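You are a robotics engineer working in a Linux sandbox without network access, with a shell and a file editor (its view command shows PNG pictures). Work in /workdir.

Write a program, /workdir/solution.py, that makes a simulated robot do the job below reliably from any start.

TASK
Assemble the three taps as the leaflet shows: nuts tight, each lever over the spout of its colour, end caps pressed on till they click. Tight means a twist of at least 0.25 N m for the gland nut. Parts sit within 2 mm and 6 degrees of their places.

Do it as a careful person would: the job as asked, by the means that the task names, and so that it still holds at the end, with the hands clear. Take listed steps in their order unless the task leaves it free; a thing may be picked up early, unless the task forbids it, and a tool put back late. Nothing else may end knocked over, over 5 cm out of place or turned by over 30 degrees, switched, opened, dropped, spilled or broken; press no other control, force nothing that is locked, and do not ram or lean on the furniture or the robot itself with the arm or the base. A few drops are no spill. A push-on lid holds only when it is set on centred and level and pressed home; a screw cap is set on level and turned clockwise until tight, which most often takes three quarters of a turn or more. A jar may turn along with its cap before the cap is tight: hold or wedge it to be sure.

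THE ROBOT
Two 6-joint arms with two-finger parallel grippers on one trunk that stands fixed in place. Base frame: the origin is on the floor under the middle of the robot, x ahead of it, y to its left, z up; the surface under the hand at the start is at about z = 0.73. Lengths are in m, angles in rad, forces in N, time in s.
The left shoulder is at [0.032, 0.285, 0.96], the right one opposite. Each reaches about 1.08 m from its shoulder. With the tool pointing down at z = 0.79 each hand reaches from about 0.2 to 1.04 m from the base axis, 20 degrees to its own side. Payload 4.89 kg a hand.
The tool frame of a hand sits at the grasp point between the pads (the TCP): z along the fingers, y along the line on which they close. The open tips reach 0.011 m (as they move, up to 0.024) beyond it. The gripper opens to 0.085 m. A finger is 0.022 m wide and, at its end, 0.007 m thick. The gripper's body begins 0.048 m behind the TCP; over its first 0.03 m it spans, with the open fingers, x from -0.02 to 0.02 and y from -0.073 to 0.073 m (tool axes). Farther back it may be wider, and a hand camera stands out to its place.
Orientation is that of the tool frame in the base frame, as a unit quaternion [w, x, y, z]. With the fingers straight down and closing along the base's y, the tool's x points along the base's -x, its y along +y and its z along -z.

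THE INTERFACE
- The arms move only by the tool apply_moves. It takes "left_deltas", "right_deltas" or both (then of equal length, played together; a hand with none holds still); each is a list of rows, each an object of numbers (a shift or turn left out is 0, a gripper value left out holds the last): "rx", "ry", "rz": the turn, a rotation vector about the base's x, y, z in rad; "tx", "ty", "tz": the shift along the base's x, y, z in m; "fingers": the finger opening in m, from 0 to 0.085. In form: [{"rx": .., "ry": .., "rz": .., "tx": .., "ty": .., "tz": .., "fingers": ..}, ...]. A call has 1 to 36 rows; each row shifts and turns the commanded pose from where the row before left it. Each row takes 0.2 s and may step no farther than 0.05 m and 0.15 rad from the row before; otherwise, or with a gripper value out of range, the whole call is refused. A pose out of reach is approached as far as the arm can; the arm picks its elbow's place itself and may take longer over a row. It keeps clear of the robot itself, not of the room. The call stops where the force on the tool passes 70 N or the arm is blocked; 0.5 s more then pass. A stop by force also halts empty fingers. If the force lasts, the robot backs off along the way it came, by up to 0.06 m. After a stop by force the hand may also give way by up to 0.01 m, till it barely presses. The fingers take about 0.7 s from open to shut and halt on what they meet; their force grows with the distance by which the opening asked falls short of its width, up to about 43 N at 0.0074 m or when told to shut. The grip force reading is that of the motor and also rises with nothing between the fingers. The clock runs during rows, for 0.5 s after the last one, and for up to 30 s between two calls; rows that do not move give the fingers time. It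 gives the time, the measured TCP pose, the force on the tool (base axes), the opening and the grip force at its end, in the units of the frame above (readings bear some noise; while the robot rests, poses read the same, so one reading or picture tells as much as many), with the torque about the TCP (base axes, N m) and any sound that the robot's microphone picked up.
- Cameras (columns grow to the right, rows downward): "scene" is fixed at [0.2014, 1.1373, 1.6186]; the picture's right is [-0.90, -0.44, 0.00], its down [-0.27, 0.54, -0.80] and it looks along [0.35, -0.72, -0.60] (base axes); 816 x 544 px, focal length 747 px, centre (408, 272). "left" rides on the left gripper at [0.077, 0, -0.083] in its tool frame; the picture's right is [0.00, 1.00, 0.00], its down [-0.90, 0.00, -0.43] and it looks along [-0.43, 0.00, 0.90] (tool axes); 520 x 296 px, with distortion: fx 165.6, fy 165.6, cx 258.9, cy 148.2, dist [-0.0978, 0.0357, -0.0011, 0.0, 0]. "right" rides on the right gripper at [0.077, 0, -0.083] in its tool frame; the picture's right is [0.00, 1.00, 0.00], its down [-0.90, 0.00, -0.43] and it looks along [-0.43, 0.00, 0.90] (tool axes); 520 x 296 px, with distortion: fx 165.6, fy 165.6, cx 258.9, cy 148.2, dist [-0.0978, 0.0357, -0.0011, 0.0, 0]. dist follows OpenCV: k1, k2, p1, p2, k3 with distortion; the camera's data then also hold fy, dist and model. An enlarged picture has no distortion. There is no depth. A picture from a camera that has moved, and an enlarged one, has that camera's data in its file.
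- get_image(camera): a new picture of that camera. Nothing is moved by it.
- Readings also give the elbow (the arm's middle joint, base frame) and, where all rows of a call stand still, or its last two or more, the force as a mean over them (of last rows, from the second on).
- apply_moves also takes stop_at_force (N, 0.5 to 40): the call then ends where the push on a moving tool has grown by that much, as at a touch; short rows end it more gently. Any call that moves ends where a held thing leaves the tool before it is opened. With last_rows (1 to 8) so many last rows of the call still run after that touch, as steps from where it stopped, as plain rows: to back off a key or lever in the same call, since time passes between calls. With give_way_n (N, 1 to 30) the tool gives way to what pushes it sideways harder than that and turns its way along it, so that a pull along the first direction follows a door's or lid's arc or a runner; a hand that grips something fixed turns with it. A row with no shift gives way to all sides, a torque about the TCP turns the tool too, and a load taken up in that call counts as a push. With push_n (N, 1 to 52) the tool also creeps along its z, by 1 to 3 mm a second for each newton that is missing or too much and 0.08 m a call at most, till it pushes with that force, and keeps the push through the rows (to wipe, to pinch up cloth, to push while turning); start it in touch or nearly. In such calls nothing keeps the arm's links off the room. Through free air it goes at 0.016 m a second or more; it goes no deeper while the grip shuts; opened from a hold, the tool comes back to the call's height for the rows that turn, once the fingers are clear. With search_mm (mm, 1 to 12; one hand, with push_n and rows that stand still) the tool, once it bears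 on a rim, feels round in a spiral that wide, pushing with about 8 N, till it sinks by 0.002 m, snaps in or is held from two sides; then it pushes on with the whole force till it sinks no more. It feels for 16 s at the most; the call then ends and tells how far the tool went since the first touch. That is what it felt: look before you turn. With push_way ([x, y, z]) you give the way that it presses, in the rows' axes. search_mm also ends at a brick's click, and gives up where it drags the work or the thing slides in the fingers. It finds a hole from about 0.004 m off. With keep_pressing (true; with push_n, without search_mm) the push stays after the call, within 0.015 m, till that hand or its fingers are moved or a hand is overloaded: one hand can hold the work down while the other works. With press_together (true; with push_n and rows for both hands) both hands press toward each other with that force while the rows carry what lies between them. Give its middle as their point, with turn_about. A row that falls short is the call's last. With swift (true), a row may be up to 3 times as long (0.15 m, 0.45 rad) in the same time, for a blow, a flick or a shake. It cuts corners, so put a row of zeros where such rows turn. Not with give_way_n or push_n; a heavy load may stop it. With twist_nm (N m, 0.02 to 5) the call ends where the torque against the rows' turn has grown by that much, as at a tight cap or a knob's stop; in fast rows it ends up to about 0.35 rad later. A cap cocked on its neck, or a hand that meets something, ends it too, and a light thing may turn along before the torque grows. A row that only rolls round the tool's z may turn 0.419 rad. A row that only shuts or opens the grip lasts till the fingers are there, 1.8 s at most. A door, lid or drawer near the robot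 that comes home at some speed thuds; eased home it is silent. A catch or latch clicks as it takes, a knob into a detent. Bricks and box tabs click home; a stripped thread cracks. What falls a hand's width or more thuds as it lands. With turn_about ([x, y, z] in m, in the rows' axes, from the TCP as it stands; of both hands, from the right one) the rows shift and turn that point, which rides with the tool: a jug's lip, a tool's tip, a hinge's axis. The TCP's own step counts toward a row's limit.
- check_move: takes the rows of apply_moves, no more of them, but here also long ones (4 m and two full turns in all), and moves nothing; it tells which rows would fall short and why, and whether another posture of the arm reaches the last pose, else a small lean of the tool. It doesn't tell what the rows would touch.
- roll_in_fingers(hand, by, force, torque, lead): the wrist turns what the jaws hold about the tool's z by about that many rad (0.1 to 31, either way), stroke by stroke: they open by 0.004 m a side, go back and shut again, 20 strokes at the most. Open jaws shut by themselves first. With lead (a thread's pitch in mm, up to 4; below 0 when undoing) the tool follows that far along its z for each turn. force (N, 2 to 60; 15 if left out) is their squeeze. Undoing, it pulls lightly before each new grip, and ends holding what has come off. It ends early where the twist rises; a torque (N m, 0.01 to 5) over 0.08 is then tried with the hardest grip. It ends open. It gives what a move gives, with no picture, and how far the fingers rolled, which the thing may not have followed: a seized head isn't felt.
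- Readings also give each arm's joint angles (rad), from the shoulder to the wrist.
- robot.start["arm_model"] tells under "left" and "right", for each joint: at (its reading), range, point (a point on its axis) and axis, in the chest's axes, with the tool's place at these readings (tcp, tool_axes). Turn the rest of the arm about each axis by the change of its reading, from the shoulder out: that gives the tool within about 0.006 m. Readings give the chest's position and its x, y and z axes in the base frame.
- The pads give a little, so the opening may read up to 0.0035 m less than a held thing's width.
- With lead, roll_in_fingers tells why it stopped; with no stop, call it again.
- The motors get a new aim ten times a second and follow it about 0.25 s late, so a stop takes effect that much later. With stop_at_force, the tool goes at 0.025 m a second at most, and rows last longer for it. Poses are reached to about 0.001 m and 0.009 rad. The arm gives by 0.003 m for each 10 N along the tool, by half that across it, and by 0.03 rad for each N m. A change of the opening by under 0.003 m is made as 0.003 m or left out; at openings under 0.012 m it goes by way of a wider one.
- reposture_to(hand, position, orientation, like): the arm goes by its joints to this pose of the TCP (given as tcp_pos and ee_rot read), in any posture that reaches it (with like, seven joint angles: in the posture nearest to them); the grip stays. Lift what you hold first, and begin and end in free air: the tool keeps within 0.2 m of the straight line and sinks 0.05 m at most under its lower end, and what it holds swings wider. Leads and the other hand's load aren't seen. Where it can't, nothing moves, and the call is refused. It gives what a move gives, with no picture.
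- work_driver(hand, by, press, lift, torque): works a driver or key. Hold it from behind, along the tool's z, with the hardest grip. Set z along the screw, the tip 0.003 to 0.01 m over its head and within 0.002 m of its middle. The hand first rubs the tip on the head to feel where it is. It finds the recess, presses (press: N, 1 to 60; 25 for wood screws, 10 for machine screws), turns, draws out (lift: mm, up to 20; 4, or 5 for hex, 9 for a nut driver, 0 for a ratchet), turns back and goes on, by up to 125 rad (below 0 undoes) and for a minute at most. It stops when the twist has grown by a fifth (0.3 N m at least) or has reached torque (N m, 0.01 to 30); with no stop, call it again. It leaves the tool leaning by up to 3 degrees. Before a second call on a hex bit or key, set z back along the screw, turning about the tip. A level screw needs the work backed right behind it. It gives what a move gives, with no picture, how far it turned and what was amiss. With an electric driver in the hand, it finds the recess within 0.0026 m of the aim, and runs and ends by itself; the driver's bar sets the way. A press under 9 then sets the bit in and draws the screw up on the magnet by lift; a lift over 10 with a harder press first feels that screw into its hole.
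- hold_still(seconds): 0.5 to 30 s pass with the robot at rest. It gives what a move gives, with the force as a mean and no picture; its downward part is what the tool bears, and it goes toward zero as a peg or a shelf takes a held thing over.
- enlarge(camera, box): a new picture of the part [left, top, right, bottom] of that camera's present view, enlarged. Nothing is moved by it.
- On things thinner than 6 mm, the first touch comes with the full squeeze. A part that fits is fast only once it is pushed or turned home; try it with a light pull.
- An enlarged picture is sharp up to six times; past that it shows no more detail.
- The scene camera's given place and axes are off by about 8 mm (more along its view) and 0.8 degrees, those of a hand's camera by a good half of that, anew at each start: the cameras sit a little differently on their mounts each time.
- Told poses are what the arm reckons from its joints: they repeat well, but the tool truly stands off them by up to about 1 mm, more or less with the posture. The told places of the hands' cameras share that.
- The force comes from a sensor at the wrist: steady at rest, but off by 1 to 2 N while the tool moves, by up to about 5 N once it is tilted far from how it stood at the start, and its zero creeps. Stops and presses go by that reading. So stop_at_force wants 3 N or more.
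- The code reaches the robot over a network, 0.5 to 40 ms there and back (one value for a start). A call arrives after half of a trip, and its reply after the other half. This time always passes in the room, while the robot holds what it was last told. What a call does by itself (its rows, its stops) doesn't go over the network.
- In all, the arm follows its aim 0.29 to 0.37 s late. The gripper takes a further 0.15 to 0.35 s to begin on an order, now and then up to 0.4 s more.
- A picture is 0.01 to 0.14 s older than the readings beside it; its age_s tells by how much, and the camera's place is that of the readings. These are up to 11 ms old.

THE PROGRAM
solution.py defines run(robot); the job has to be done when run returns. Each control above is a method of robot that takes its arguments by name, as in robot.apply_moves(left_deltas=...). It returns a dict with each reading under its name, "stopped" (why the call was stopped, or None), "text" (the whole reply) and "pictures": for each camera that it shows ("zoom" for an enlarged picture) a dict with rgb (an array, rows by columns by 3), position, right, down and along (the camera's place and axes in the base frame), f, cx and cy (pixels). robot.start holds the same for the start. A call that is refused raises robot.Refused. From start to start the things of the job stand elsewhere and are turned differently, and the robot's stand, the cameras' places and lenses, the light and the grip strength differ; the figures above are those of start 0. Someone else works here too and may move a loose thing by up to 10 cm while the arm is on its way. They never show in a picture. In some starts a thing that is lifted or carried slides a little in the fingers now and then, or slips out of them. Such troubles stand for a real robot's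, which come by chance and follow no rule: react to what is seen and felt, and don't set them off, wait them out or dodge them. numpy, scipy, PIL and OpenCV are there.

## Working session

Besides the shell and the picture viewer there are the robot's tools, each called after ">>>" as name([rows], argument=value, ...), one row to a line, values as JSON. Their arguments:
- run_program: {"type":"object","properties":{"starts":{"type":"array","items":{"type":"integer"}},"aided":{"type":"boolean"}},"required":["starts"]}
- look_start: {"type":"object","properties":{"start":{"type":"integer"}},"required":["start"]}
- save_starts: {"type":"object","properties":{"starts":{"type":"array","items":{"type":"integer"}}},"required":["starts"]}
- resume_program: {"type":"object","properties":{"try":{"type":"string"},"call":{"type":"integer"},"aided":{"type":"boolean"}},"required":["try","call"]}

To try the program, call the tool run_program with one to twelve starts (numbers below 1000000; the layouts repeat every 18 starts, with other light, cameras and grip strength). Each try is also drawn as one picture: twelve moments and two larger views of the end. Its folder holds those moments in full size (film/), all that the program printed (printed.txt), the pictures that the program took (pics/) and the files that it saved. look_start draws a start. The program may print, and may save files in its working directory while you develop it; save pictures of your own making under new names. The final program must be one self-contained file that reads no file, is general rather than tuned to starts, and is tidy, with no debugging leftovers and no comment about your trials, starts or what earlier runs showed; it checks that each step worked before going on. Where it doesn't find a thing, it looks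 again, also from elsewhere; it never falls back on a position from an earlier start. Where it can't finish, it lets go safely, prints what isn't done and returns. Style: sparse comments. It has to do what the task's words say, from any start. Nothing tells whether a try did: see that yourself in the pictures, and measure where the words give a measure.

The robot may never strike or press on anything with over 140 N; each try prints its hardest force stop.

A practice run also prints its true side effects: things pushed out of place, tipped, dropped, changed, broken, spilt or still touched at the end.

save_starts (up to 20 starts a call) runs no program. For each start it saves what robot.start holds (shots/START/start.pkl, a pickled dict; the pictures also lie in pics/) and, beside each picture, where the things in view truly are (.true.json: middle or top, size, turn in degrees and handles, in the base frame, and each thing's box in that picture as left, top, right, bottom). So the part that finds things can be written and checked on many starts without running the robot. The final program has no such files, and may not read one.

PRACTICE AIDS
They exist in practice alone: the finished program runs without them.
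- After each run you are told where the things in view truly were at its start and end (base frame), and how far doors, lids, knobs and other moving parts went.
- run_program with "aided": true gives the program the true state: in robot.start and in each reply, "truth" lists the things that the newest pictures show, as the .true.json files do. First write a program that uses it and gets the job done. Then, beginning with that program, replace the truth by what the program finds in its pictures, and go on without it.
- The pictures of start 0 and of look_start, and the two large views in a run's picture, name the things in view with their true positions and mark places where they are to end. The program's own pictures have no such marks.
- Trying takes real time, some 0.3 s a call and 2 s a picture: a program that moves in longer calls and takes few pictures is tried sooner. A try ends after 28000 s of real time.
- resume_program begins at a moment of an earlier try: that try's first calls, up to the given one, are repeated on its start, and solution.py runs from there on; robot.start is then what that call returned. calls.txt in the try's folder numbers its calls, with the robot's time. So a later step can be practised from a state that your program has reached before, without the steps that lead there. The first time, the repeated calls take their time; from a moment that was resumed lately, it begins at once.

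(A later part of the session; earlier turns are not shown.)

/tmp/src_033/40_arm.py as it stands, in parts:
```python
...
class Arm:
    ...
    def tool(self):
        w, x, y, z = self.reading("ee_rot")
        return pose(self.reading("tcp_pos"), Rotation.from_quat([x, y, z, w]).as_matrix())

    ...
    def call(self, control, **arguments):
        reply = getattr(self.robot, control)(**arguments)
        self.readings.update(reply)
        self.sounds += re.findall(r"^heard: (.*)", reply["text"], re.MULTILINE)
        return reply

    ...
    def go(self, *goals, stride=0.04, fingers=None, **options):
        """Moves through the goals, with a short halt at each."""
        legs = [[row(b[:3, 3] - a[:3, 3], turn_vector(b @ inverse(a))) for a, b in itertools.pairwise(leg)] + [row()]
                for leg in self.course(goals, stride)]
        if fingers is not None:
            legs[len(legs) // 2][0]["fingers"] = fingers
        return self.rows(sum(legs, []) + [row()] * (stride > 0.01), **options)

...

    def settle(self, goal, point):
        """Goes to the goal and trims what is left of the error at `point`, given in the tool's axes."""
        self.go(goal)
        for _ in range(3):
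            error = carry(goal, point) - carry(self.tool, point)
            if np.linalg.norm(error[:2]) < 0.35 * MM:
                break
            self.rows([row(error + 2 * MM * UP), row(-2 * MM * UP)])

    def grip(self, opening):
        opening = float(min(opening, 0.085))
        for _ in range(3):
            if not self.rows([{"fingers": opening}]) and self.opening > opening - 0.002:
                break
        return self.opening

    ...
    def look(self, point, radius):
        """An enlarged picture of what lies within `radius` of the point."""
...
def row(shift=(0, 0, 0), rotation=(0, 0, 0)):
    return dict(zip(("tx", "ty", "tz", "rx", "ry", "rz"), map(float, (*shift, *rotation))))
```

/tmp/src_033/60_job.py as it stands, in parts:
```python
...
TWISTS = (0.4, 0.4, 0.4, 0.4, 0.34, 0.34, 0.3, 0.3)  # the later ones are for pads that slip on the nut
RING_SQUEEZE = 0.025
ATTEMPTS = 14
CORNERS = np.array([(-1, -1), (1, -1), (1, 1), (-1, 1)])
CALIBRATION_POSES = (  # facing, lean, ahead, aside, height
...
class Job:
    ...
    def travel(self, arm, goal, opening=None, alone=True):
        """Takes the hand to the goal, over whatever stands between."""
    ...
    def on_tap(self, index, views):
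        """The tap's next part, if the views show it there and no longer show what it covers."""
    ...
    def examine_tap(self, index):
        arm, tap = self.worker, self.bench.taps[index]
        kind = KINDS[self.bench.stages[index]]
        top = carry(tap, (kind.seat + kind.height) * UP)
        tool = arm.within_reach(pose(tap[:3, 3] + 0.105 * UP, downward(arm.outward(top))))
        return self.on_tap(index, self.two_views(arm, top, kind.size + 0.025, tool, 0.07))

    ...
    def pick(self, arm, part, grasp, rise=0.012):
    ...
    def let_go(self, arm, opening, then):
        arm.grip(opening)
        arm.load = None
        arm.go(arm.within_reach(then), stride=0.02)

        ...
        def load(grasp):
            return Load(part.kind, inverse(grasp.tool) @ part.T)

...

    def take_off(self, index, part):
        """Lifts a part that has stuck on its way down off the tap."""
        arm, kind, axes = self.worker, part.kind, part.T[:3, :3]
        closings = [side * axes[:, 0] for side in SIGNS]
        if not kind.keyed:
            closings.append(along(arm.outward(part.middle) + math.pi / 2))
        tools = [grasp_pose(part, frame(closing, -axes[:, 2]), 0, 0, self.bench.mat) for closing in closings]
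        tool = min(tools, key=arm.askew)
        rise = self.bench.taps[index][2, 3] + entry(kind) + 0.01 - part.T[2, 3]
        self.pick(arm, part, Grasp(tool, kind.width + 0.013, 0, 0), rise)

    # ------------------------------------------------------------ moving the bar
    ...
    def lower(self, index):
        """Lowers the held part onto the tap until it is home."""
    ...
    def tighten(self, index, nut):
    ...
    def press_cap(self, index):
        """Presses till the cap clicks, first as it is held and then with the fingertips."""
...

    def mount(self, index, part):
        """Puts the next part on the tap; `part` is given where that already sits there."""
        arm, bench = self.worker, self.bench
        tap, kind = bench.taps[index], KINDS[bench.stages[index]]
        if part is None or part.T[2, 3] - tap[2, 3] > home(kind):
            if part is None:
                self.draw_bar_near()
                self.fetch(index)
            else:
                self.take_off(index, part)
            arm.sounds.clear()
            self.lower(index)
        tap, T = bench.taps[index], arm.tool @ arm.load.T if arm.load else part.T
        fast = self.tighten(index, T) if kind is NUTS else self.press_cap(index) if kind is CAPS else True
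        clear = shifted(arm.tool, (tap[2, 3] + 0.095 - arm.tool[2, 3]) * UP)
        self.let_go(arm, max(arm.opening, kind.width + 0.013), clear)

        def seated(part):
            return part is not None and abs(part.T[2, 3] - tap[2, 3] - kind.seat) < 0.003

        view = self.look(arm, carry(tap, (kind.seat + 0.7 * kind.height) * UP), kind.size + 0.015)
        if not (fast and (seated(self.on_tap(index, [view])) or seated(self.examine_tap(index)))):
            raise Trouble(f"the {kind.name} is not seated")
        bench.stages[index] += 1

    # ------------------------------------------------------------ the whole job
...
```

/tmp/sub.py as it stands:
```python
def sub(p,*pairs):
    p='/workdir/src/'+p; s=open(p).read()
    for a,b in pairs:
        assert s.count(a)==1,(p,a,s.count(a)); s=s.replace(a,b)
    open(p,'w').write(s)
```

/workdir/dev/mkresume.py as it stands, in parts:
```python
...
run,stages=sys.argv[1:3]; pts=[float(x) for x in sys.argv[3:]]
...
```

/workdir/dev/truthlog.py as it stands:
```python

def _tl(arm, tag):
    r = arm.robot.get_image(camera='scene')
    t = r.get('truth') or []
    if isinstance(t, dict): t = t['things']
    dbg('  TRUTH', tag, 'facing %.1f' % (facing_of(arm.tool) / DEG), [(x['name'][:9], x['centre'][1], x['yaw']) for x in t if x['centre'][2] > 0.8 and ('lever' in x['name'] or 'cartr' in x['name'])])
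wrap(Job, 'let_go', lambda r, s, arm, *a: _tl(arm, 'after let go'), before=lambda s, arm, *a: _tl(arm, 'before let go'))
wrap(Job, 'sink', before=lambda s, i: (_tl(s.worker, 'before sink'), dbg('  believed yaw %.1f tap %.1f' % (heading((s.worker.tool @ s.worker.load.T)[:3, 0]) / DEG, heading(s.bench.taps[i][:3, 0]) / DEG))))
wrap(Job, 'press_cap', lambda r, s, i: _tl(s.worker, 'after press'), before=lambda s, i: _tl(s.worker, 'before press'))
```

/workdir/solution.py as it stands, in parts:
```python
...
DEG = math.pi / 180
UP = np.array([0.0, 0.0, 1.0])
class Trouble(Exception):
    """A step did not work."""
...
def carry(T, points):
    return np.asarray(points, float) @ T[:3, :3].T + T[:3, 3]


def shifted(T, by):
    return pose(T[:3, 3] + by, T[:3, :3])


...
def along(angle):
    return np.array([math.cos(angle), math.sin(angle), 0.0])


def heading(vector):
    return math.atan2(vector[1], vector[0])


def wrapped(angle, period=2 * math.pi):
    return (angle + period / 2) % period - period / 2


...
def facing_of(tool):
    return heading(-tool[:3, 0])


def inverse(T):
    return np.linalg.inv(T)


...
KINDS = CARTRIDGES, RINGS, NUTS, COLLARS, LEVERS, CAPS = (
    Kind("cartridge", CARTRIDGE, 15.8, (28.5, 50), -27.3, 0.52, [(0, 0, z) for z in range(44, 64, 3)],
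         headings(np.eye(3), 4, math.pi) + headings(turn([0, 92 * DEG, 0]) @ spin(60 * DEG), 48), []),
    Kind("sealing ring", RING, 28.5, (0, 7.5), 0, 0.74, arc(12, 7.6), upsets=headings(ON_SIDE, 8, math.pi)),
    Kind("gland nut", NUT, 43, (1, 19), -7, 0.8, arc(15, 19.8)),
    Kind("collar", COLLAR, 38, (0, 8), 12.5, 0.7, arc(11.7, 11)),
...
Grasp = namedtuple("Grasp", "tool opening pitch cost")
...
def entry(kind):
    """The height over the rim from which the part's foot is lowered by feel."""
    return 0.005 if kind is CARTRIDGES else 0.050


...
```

```bash
cd /workdir && python3 - <<'EOF'
import sys; sys.path.insert(0,'/tmp')
from sub import sub
sub('40_arm.py', ('''    def settle(self, goal, point):''', '''    def swing(self, point, angle, twist):
        """Turns slowly about the upright through the point, but no harder than with this twist."""
        count = math.ceil(abs(angle) / DEG)
        rows = [row(rotation=angle / count * UP)] * count + [row()] * 10
        self.rows(rows, turn_about=(point - self.tool[:3, 3]).tolist(), twist_nm=twist)

    def settle(self, goal, point):'''))
sub('60_job.py',
('''    def take_off(self, index, part):
        """Lifts a part that has stuck on its way down off the tap."""
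        arm, kind, axes = self.worker, part.kind, part.T[:3, :3]
''', '''    def grasp_on_tap(self, part):
        arm, kind, axes = self.worker, part.kind, part.T[:3, :3]
'''),
('''        tool = min(tools, key=arm.askew)
        rise = self.bench.taps[index][2, 3] + entry(kind) + 0.01 - part.T[2, 3]
        self.pick(arm, part, Grasp(tool, kind.width + 0.013, 0, 0), rise)
''', '''        return Grasp(min(tools, key=arm.askew), kind.width + 0.013, 0, 0)

    def take_off(self, index, part):
        """Lifts a part that has stuck on its way down off the tap."""
        rise = self.bench.taps[index][2, 3] + entry(part.kind) + 0.01 - part.T[2, 3]
        self.pick(self.worker, part, self.grasp_on_tap(part), rise)
'''),
('''    def mount(self, index, part):''', '''    def leave_tap(self, index):
        """Lets go of the tap's next part, and measures it on its seat."""
        arm, tap, kind = self.worker, self.bench.taps[index], KINDS[self.bench.stages[index]]
        clear = shifted(arm.tool, (tap[2, 3] + 0.095 - arm.tool[2, 3]) * UP)
        self.let_go(arm, max(arm.opening, kind.width + 0.013), clear)
        view = self.look(arm, carry(tap, (kind.seat + 0.7 * kind.height) * UP), kind.size + 0.015)
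        for examine in (lambda: self.on_tap(index, [view]), lambda: self.examine_tap(index)):
            part = examine()
            if part is not None and abs(part.T[2, 3] - tap[2, 3] - kind.seat) < 0.003:
                return part
        raise Trouble(f"the {kind.name} is not seated")

    def aim_lever(self, index, lever):
        """Swings a lever that stands off its spout back, and so far beyond that it takes the spindle along."""
        def skew(part):
            return heading((inverse(tap) @ part.T)[:3, 0])

        arm, tap = self.worker, self.bench.taps[index]
        if abs(skew(lever)) < 3 * DEG:
            return
        grasp, beyond = self.grasp_on_tap(lever), math.copysign(LEVER_PLAY, -skew(lever))
        self.travel(arm, shifted(grasp.tool, 0.03 * UP), grasp.opening)
        if not arm.go(grasp.tool, stride=0.004, stop_at_force=5):
            arm.grip(0)
            start = facing_of(arm.tool)
            for angle in (beyond, 0):
                arm.swing(tap[:3, 3], wrapped(start - skew(lever) + angle - facing_of(arm.tool)), 0.22)
        if abs(skew(self.leave_tap(index))) > 5.5 * DEG:
            raise Trouble("the lever is not over its spout")

    def mount(self, index, part):'''),
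('''            self.lower(index)
        tap, T = bench.taps[index], arm.tool @ arm.load.T if arm.load else part.T
        fast = self.tighten(index, T) if kind is NUTS else self.press_cap(index) if kind is CAPS else True
        clear = shifted(arm.tool, (tap[2, 3] + 0.095 - arm.tool[2, 3]) * UP)
        self.let_go(arm, max(arm.opening, kind.width + 0.013), clear)

        def seated(part):
            return part is not None and abs(part.T[2, 3] - tap[2, 3] - kind.seat) < 0.003

        view = self.look(arm, carry(tap, (kind.seat + 0.7 * kind.height) * UP), kind.size + 0.015)
        if not (fast and (seated(self.on_tap(index, [view])) or seated(self.examine_tap(index)))):
            raise Trouble(f"the {kind.name} is not seated")
        bench.stages[index] += 1
''', '''            self.lower(index)
        T = arm.tool @ arm.load.T if arm.load else part.T
        if kind is CARTRIDGES and arm.load:
            arm.swing(T[:3, 3], 6 * DEG, 0.15)  # the nut will take it back through the play of its slots
        fast = self.tighten(index, T) if kind is NUTS else self.press_cap(index) if kind is CAPS else True
        part = self.leave_tap(index)
        if not fast:
            raise Trouble(f"the {kind.name} is not fast")
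        if kind is LEVERS:
            self.aim_lever(index, part)
        bench.stages[index] += 1
'''),
('''RING_SQUEEZE = 0.025
''', '''RING_SQUEEZE = 0.025
LEVER_PLAY = 10 * DEG
'''))
EOF
python3 dev/mkresume.py 033_start284 '[4,4,4]' 0.74 -0.15 0.70 -0.05 && dev/build.sh dev/trace.py dev/truthlog.py /tmp/resume.py && sed -i 's/if abs(skew(lever)) < 3 \* DEG:/if abs(skew(lever)) < 0.5 * DEG:/' solution.py
```

```text
(no output)
```

>>> resume_program(try="033_start284", call=465, aided=true)

```text
start 284: the program ran to its end; ended at 1611 s after 271 calls; force stops 0; side effects: none; picture: runs/042_start284/film.png
truly, at the start (base frame, m): tap bar middle [0.779, 0.196, 0.782], turned -89.0 degrees; tap cartridge middle [0.699, 0.388, 0.774], turned 170.0 degrees; sealing ring middle [0.872, 0.348, 0.742], turned 7.0 degrees; chrome collar middle [0.901, 0.208, 0.743], turned 11.0 degrees; white lever middle [0.758, -0.099, 0.745], turned -89.0 degrees; tap cartridge middle [0.893, 0.418, 0.774], turned 86.0 degrees; sealing ring middle [0.82, 0.48, 0.742], turned -151.0 degrees; chrome collar middle [0.94, -0.147, 0.743], turned 82.0 degrees; orange lever middle [0.718, -0.215, 0.745], turned 157.0 degrees; tap cartridge middle [0.928, 0.514, 0.774], turned 149.0 degrees; sealing ring middle [0.73, 0.472, 0.742], turned -37.0 degrees; chrome collar middle [0.801, -0.199, 0.743], turned -122.0 degrees; blue lever middle [0.757, -0.02, 0.745], turned -89.0 degrees; gland nut middle [0.682, 0.195, 0.748], turned 3.0 degrees; end cap middle [0.672, -0.004, 0.743], turned -103.0 degrees; gland nut middle [0.618, 0.66, 0.747], turned 99.0 degrees
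truly, at the end (base frame, m): tap bar middle [0.778, 0.196, 0.782], turned -89.0 degrees; tap cartridge middle [0.793, 0.291, 0.836], turned 87.0 degrees; chrome collar middle [0.792, 0.291, 0.843], turned 42.0 degrees; white lever middle [0.773, 0.292, 0.857], turned -93.0 degrees; tap cartridge middle [0.794, 0.196, 0.836], turned 86.0 degrees; chrome collar middle [0.793, 0.101, 0.843], turned 140.0 degrees; orange lever middle [0.774, 0.197, 0.857], turned -94.0 degrees; tap cartridge middle [0.794, 0.101, 0.836], turned 88.0 degrees; chrome collar middle [0.793, 0.196, 0.843], turned -95.0 degrees; blue lever middle [0.775, 0.102, 0.857], turned -92.0 degrees; gland nut middle [0.793, 0.196, 0.828], turned -37.0 degrees; end cap middle [0.793, 0.291, 0.87], turned -51.0 degrees; gland nut middle [0.794, 0.101, 0.828], turned -74.0 degrees; end cap middle [0.794, 0.196, 0.87], turned -74.0 degrees; gland nut middle [0.793, 0.291, 0.828], turned 2.0 degrees; end cap middle [0.794, 0.101, 0.87], turned -84.0 degrees
```

```bash
cd /workdir && grep -E "TRUTH|twist|MOUNT|seated|TROUBLE" runs/042_start284/trace.txt | cut -c1-300 | head -50
```

```text
  1225 MOUNT lever 0  real 66 cpu 46
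  1278   TRUTH before sink facing 1.3 [('tap cartr', 0.291, 86.0), ('white lev', 0.292, -89.0), ('tap cartr', 0.196, 86.0), ('tap cartr', 0.101, 87.0)]
  1283   TRUTH before let go facing 1.3 [('tap cartr', 0.291, 86.0), ('white lev', 0.291, -89.0), ('tap cartr', 0.196, 86.0), ('tap cartr', 0.101, 87.0)]
  1287   TRUTH after let go facing 1.3 [('tap cartr', 0.291, 86.0), ('white lev', 0.291, -90.0), ('tap cartr', 0.196, 86.0), ('tap cartr', 0.101, 87.0)]
  1287   seated 1 off [-0.5  0.3  1.1] rot [ 0.9 -0.4 -0.6] s1.04 through 0.04
  1296     {'turn_about': [0.00013878415156287627, 0.00014758115025409468, -0.05070000000000008], 'twist_nm': 0.22} tcp [791.4 291.6 875.6] F [ 0.5 -0.5  1.5] o 27.2 g 22 ['stopped in row 10 (left hand): the torque grew by the amount asked; the commanded pose is now the measured one']
  1301     {'turn_about': [0.00013878415156287627, 0.0005475811502540506, -0.05070000000000008], 'twist_nm': 0.22} tcp [791.4 291.7 875.6] F [ 0.3 -0.4  0.4] o 27.2 g 22 
  1301   TRUTH before let go facing 0.7 [('tap cartr', 0.291, 87.0), ('white lev', 0.291, -90.0), ('tap cartr', 0.196, 86.0), ('tap cartr', 0.101, 87.0)]
  1304   TRUTH after let go facing 0.7 [('tap cartr', 0.291, 87.0), ('white lev', 0.291, -90.0), ('tap cartr', 0.196, 86.0), ('tap cartr', 0.101, 87.0)]
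  1304   seated 1 off [-0.2  0.2  1. ] rot [ 1.2 -0.1 -0.8] s1.06 through 0.06
  1304 MOUNT lever 1  real 144 cpu 49
  1337   TRUTH before let go facing 41.5 [('tap cartr', 0.291, 87.0), ('white lev', 0.291, -90.0), ('tap cartr', 0.196, 86.0), ('tap cartr', 0.101, 87.0)]
  1340   TRUTH after let go facing 41.5 [('tap cartr', 0.291, 87.0), ('white lev', 0.291, -90.0), ('tap cartr', 0.196, 86.0), ('tap cartr', 0.101, 87.0)]
  1379   TRUTH before sink facing 1.4 [('tap cartr', 0.291, 87.0), ('white lev', 0.291, -90.0), ('tap cartr', 0.196, 86.0), ('orange le', 0.196, -89.0), ('tap cartr', 0.101, 87.0)]
  1384   TRUTH before let go facing 1.4 [('tap cartr', 0.291, 87.0), ('white lev', 0.292, -91.0), ('tap cartr', 0.196, 86.0), ('orange le', 0.196, -89.0), ('tap cartr', 0.101, 87.0)]
  1387   TRUTH after let go facing 1.4 [('tap cartr', 0.291, 87.0), ('white lev', 0.292, -91.0), ('tap cartr', 0.196, 86.0), ('orange le', 0.196, -89.0), ('tap cartr', 0.101, 87.0)]
  1387   seated 1 off [-0.3  0.4  0.2] rot [ 0.9 -0.3  0.3] s1.02 through 0.04
  1387 MOUNT lever 2  real 221 cpu 55
  1414   TRUTH before sink facing 0.6 [('tap cartr', 0.291, 87.0), ('white lev', 0.292, -91.0), ('tap cartr', 0.196, 86.0), ('orange le', 0.196, -89.0), ('tap cartr', 0.101, 87.0), ('blue leve', 0.102, -89.0)]
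  1418   TRUTH before let go facing 0.3 [('tap cartr', 0.291, 87.0), ('white lev', 0.292, -92.0), ('tap cartr', 0.196, 86.0), ('orange le', 0.196, -90.0), ('tap cartr', 0.101, 87.0), ('blue leve', 0.101, -89.0)]
  1421   TRUTH after let go facing 0.3 [('tap cartr', 0.291, 87.0), ('white lev', 0.292, -92.0), ('tap cartr', 0.196, 86.0), ('orange le', 0.196, -90.0), ('tap cartr', 0.101, 87.0), ('blue leve', 0.102, -93.0)]
  1421   seated 1 off [-0.   0.2  0.5] rot [ 1.3  0.1 -3.3] s0.91 through 0.06
  1432     {'turn_about': [-2.1139179582685408e-05, 0.0008635261715929377, -0.050799999999999956], 'twist_nm': 0.22} tcp [793.6 101.2 876.1] F [ 1.6 -0.8  0.7] o 26.8 g 22 ['stopped in row 11 (left hand): the torque grew by the amount asked; the commanded pose is now the measured one']
  1436     {'turn_about': [-0.00022113917958266338, 0.001363526171592938, -0.050999999999999934], 'twist_nm': 0.22} tcp [793.6 101.1 876.1] F [ 0.  -0.4  0.5] o 26.8 g 22 
  1436   TRUTH before let go facing 0.6 [('tap cartr', 0.291, 87.0), ('white lev', 0.292, -93.0), ('tap cartr', 0.196, 86.0), ('orange le', 0.197, -92.0), ('tap cartr', 0.101, 88.0), ('blue leve', 0.101, -89.0)]
  1439   TRUTH after let go facing 0.6 [('tap cartr', 0.291, 87.0), ('white lev', 0.292, -93.0), ('tap cartr', 0.196, 86.0), ('orange le', 0.197, -92.0), ('tap cartr', 0.101, 88.0), ('blue leve', 0.102, -92.0)]
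  1439   seated 1 off [0.3 0.3 0.3] rot [ 1.2  0.2 -2.4] s0.91 through 0.04
  1439 MOUNT end cap 0  real 287 cpu 58
  1465   TRUTH before sink facing 0.9 [('tap cartr', 0.291, 87.0), ('white lev', 0.292, -93.0), ('tap cartr', 0.196, 86.0), ('orange le', 0.197, -92.0), ('tap cartr', 0.101, 88.0), ('blue leve', 0.102, -92.0)]
  1478   TRUTH before press facing 0.3 [('tap cartr', 0.291, 87.0), ('white lev', 0.292, -93.0), ('tap cartr', 0.196, 86.0), ('orange le', 0.197, -94.0), ('tap cartr', 0.101, 88.0), ('blue leve', 0.102, -92.0)]
  1479   TRUTH before let go facing 0.5 [('tap cartr', 0.291, 87.0), ('white lev', 0.292, -93.0), ('tap cartr', 0.196, 86.0), ('orange le', 0.197, -94.0), ('tap cartr', 0.101, 88.0), ('blue leve', 0.102, -92.0)]
  1483   TRUTH after let go facing 0.3 [('tap cartr', 0.291, 87.0), ('white lev', 0.292, -93.0), ('tap cartr', 0.196, 86.0), ('orange le', 0.197, -94.0), ('tap cartr', 0.101, 88.0), ('blue leve', 0.102, -92.0)]
  1495   TRUTH after press facing 0.5 [('tap cartr', 0.291, 87.0), ('white lev', 0.292, -93.0), ('tap cartr', 0.196, 86.0), ('orange le', 0.197, -94.0), ('tap cartr', 0.101, 88.0), ('blue leve', 0.102, -92.0)]
  1495   TRUTH before let go facing 0.5 [('tap cartr', 0.291, 87.0), ('white lev', 0.292, -93.0), ('tap cartr', 0.196, 86.0), ('orange le', 0.197, -94.0), ('tap cartr', 0.101, 88.0), ('blue leve', 0.102, -92.0)]
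  1498   TRUTH after let go facing 0.5 [('tap cartr', 0.291, 87.0), ('white lev', 0.292, -93.0), ('tap cartr', 0.196, 86.0), ('orange le', 0.197, -94.0), ('tap cartr', 0.101, 88.0), ('blue leve', 0.102, -92.0)]
  1498   seated 1 off [-0.3  0.2  0.5] rot [-0.6 -0.   0. ] s0.85 through -0.06
  1498 MOUNT end cap 1  real 372 cpu 61
  1528   TRUTH before sink facing -29.7 [('tap cartr', 0.291, 87.0), ('white lev', 0.292, -93.0), ('tap cartr', 0.196, 86.0), ('orange le', 0.197, -94.0), ('tap cartr', 0.101, 88.0), ('blue leve', 0.102, -92.0)]
  1531   TRUTH before press facing -29.7 [('tap cartr', 0.291, 87.0), ('white lev', 0.292, -93.0), ('tap cartr', 0.196, 86.0), ('orange le', 0.197, -94.0), ('tap cartr', 0.101, 88.0), ('blue leve', 0.102, -92.0)]
  1533   TRUTH before let go facing -29.7 [('tap cartr', 0.291, 87.0), ('white lev', 0.292, -93.0), ('tap cartr', 0.196, 86.0), ('orange le', 0.197, -94.0), ('tap cartr', 0.101, 88.0), ('blue leve', 0.102, -92.0)]
  1536   TRUTH after let go facing -29.7 [('tap cartr', 0.291, 87.0), ('white lev', 0.292, -93.0), ('tap cartr', 0.196, 86.0), ('orange le', 0.198, -94.0), ('tap cartr', 0.101, 88.0), ('blue leve', 0.102, -92.0)]
  1549   TRUTH after press facing -29.7 [('tap cartr', 0.291, 87.0), ('white lev', 0.292, -93.0), ('tap cartr', 0.196, 86.0), ('orange le', 0.198, -94.0), ('tap cartr', 0.101, 88.0), ('blue leve', 0.102, -92.0)]
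  1549   TRUTH before let go facing -29.7 [('tap cartr', 0.291, 87.0), ('white lev', 0.292, -93.0), ('tap cartr', 0.196, 86.0), ('orange le', 0.198, -94.0), ('tap cartr', 0.101, 88.0), ('blue leve', 0.102, -92.0)]
  1551   TRUTH after let go facing -29.7 [('tap cartr', 0.291, 87.0), ('white lev', 0.292, -93.0), ('tap cartr', 0.196, 86.0), ('orange le', 0.198, -94.0), ('tap cartr', 0.101, 88.0), ('blue leve', 0.102, -92.0)]
  1551   seated 1 off [-0.4  0.5  0.3] rot [-0.5  0.3 -0. ] s0.87 through 0.03
  1551 MOUNT end cap 2  real 435 cpu 63
  1580   TRUTH before sink facing -29.7 [('tap cartr', 0.291, 87.0), ('white lev', 0.292, -93.0), ('tap cartr', 0.196, 86.0), ('orange le', 0.198, -94.0), ('tap cartr', 0.101, 88.0), ('blue leve', 0.102, -92.0)]
  1584   TRUTH before press facing -29.7 [('tap cartr', 0.291, 87.0), ('white lev', 0.292, -93.0), ('tap cartr', 0.196, 86.0), ('orange le', 0.197, -94.0), ('tap cartr', 0.101, 88.0), ('blue leve', 0.102, -92.0)]
  1585   TRUTH before let go facing -29.5 [('tap cartr', 0.291, 87.0), ('white lev', 0.292, -93.0), ('tap cartr', 0.196, 86.0), ('orange le', 0.197, -94.0), ('tap cartr', 0.101, 88.0), ('blue leve', 0.101, -92.0)]
  1589   TRUTH after let go facing -29.5 [('tap cartr', 0.291, 87.0), ('white lev', 0.292, -93.0), ('tap cartr', 0.196, 86.0), ('orange le', 0.197, -94.0), ('tap cartr', 0.101, 88.0), ('blue leve', 0.102, -92.0)]
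```

```bash
cd /workdir && python3 - <<'EOF'
import sys; sys.path.insert(0,'/tmp')
from sub import sub
sub('40_arm.py', ('''        rows = [row(rotation=angle / count * UP)] * count + [row()] * 10
        self.rows(rows, turn_about=(point - self.tool[:3, 3]).tolist(), twist_nm=twist)
''','''        rows = [row(rotation=angle / count * UP)] * count
        self.rows(rows, turn_about=(point - self.tool[:3, 3]).tolist(), twist_nm=twist)
'''), ('count = math.ceil(abs(angle) / DEG)', 'count = 1 + int(abs(angle) / DEG)'))
sub('60_job.py', ('if abs(skew(lever)) < 3 * DEG:', 'if abs(skew(lever)) < 4 * DEG:'),
('''            start = facing_of(arm.tool)
            for angle in (beyond, 0):
                arm.swing(tap[:3, 3], wrapped(start - skew(lever) + angle - facing_of(arm.tool)), 0.22)
''','''            straight = facing_of(arm.tool) - skew(lever)
            for facing in (straight + beyond, straight):
                arm.swing(tap[:3, 3], wrapped(facing - facing_of(arm.tool)), 0.3)
                arm.call("hold_still", seconds=4)
'''))
EOF
dev/build.sh dev/trace.py
```

```text
(no output)
```

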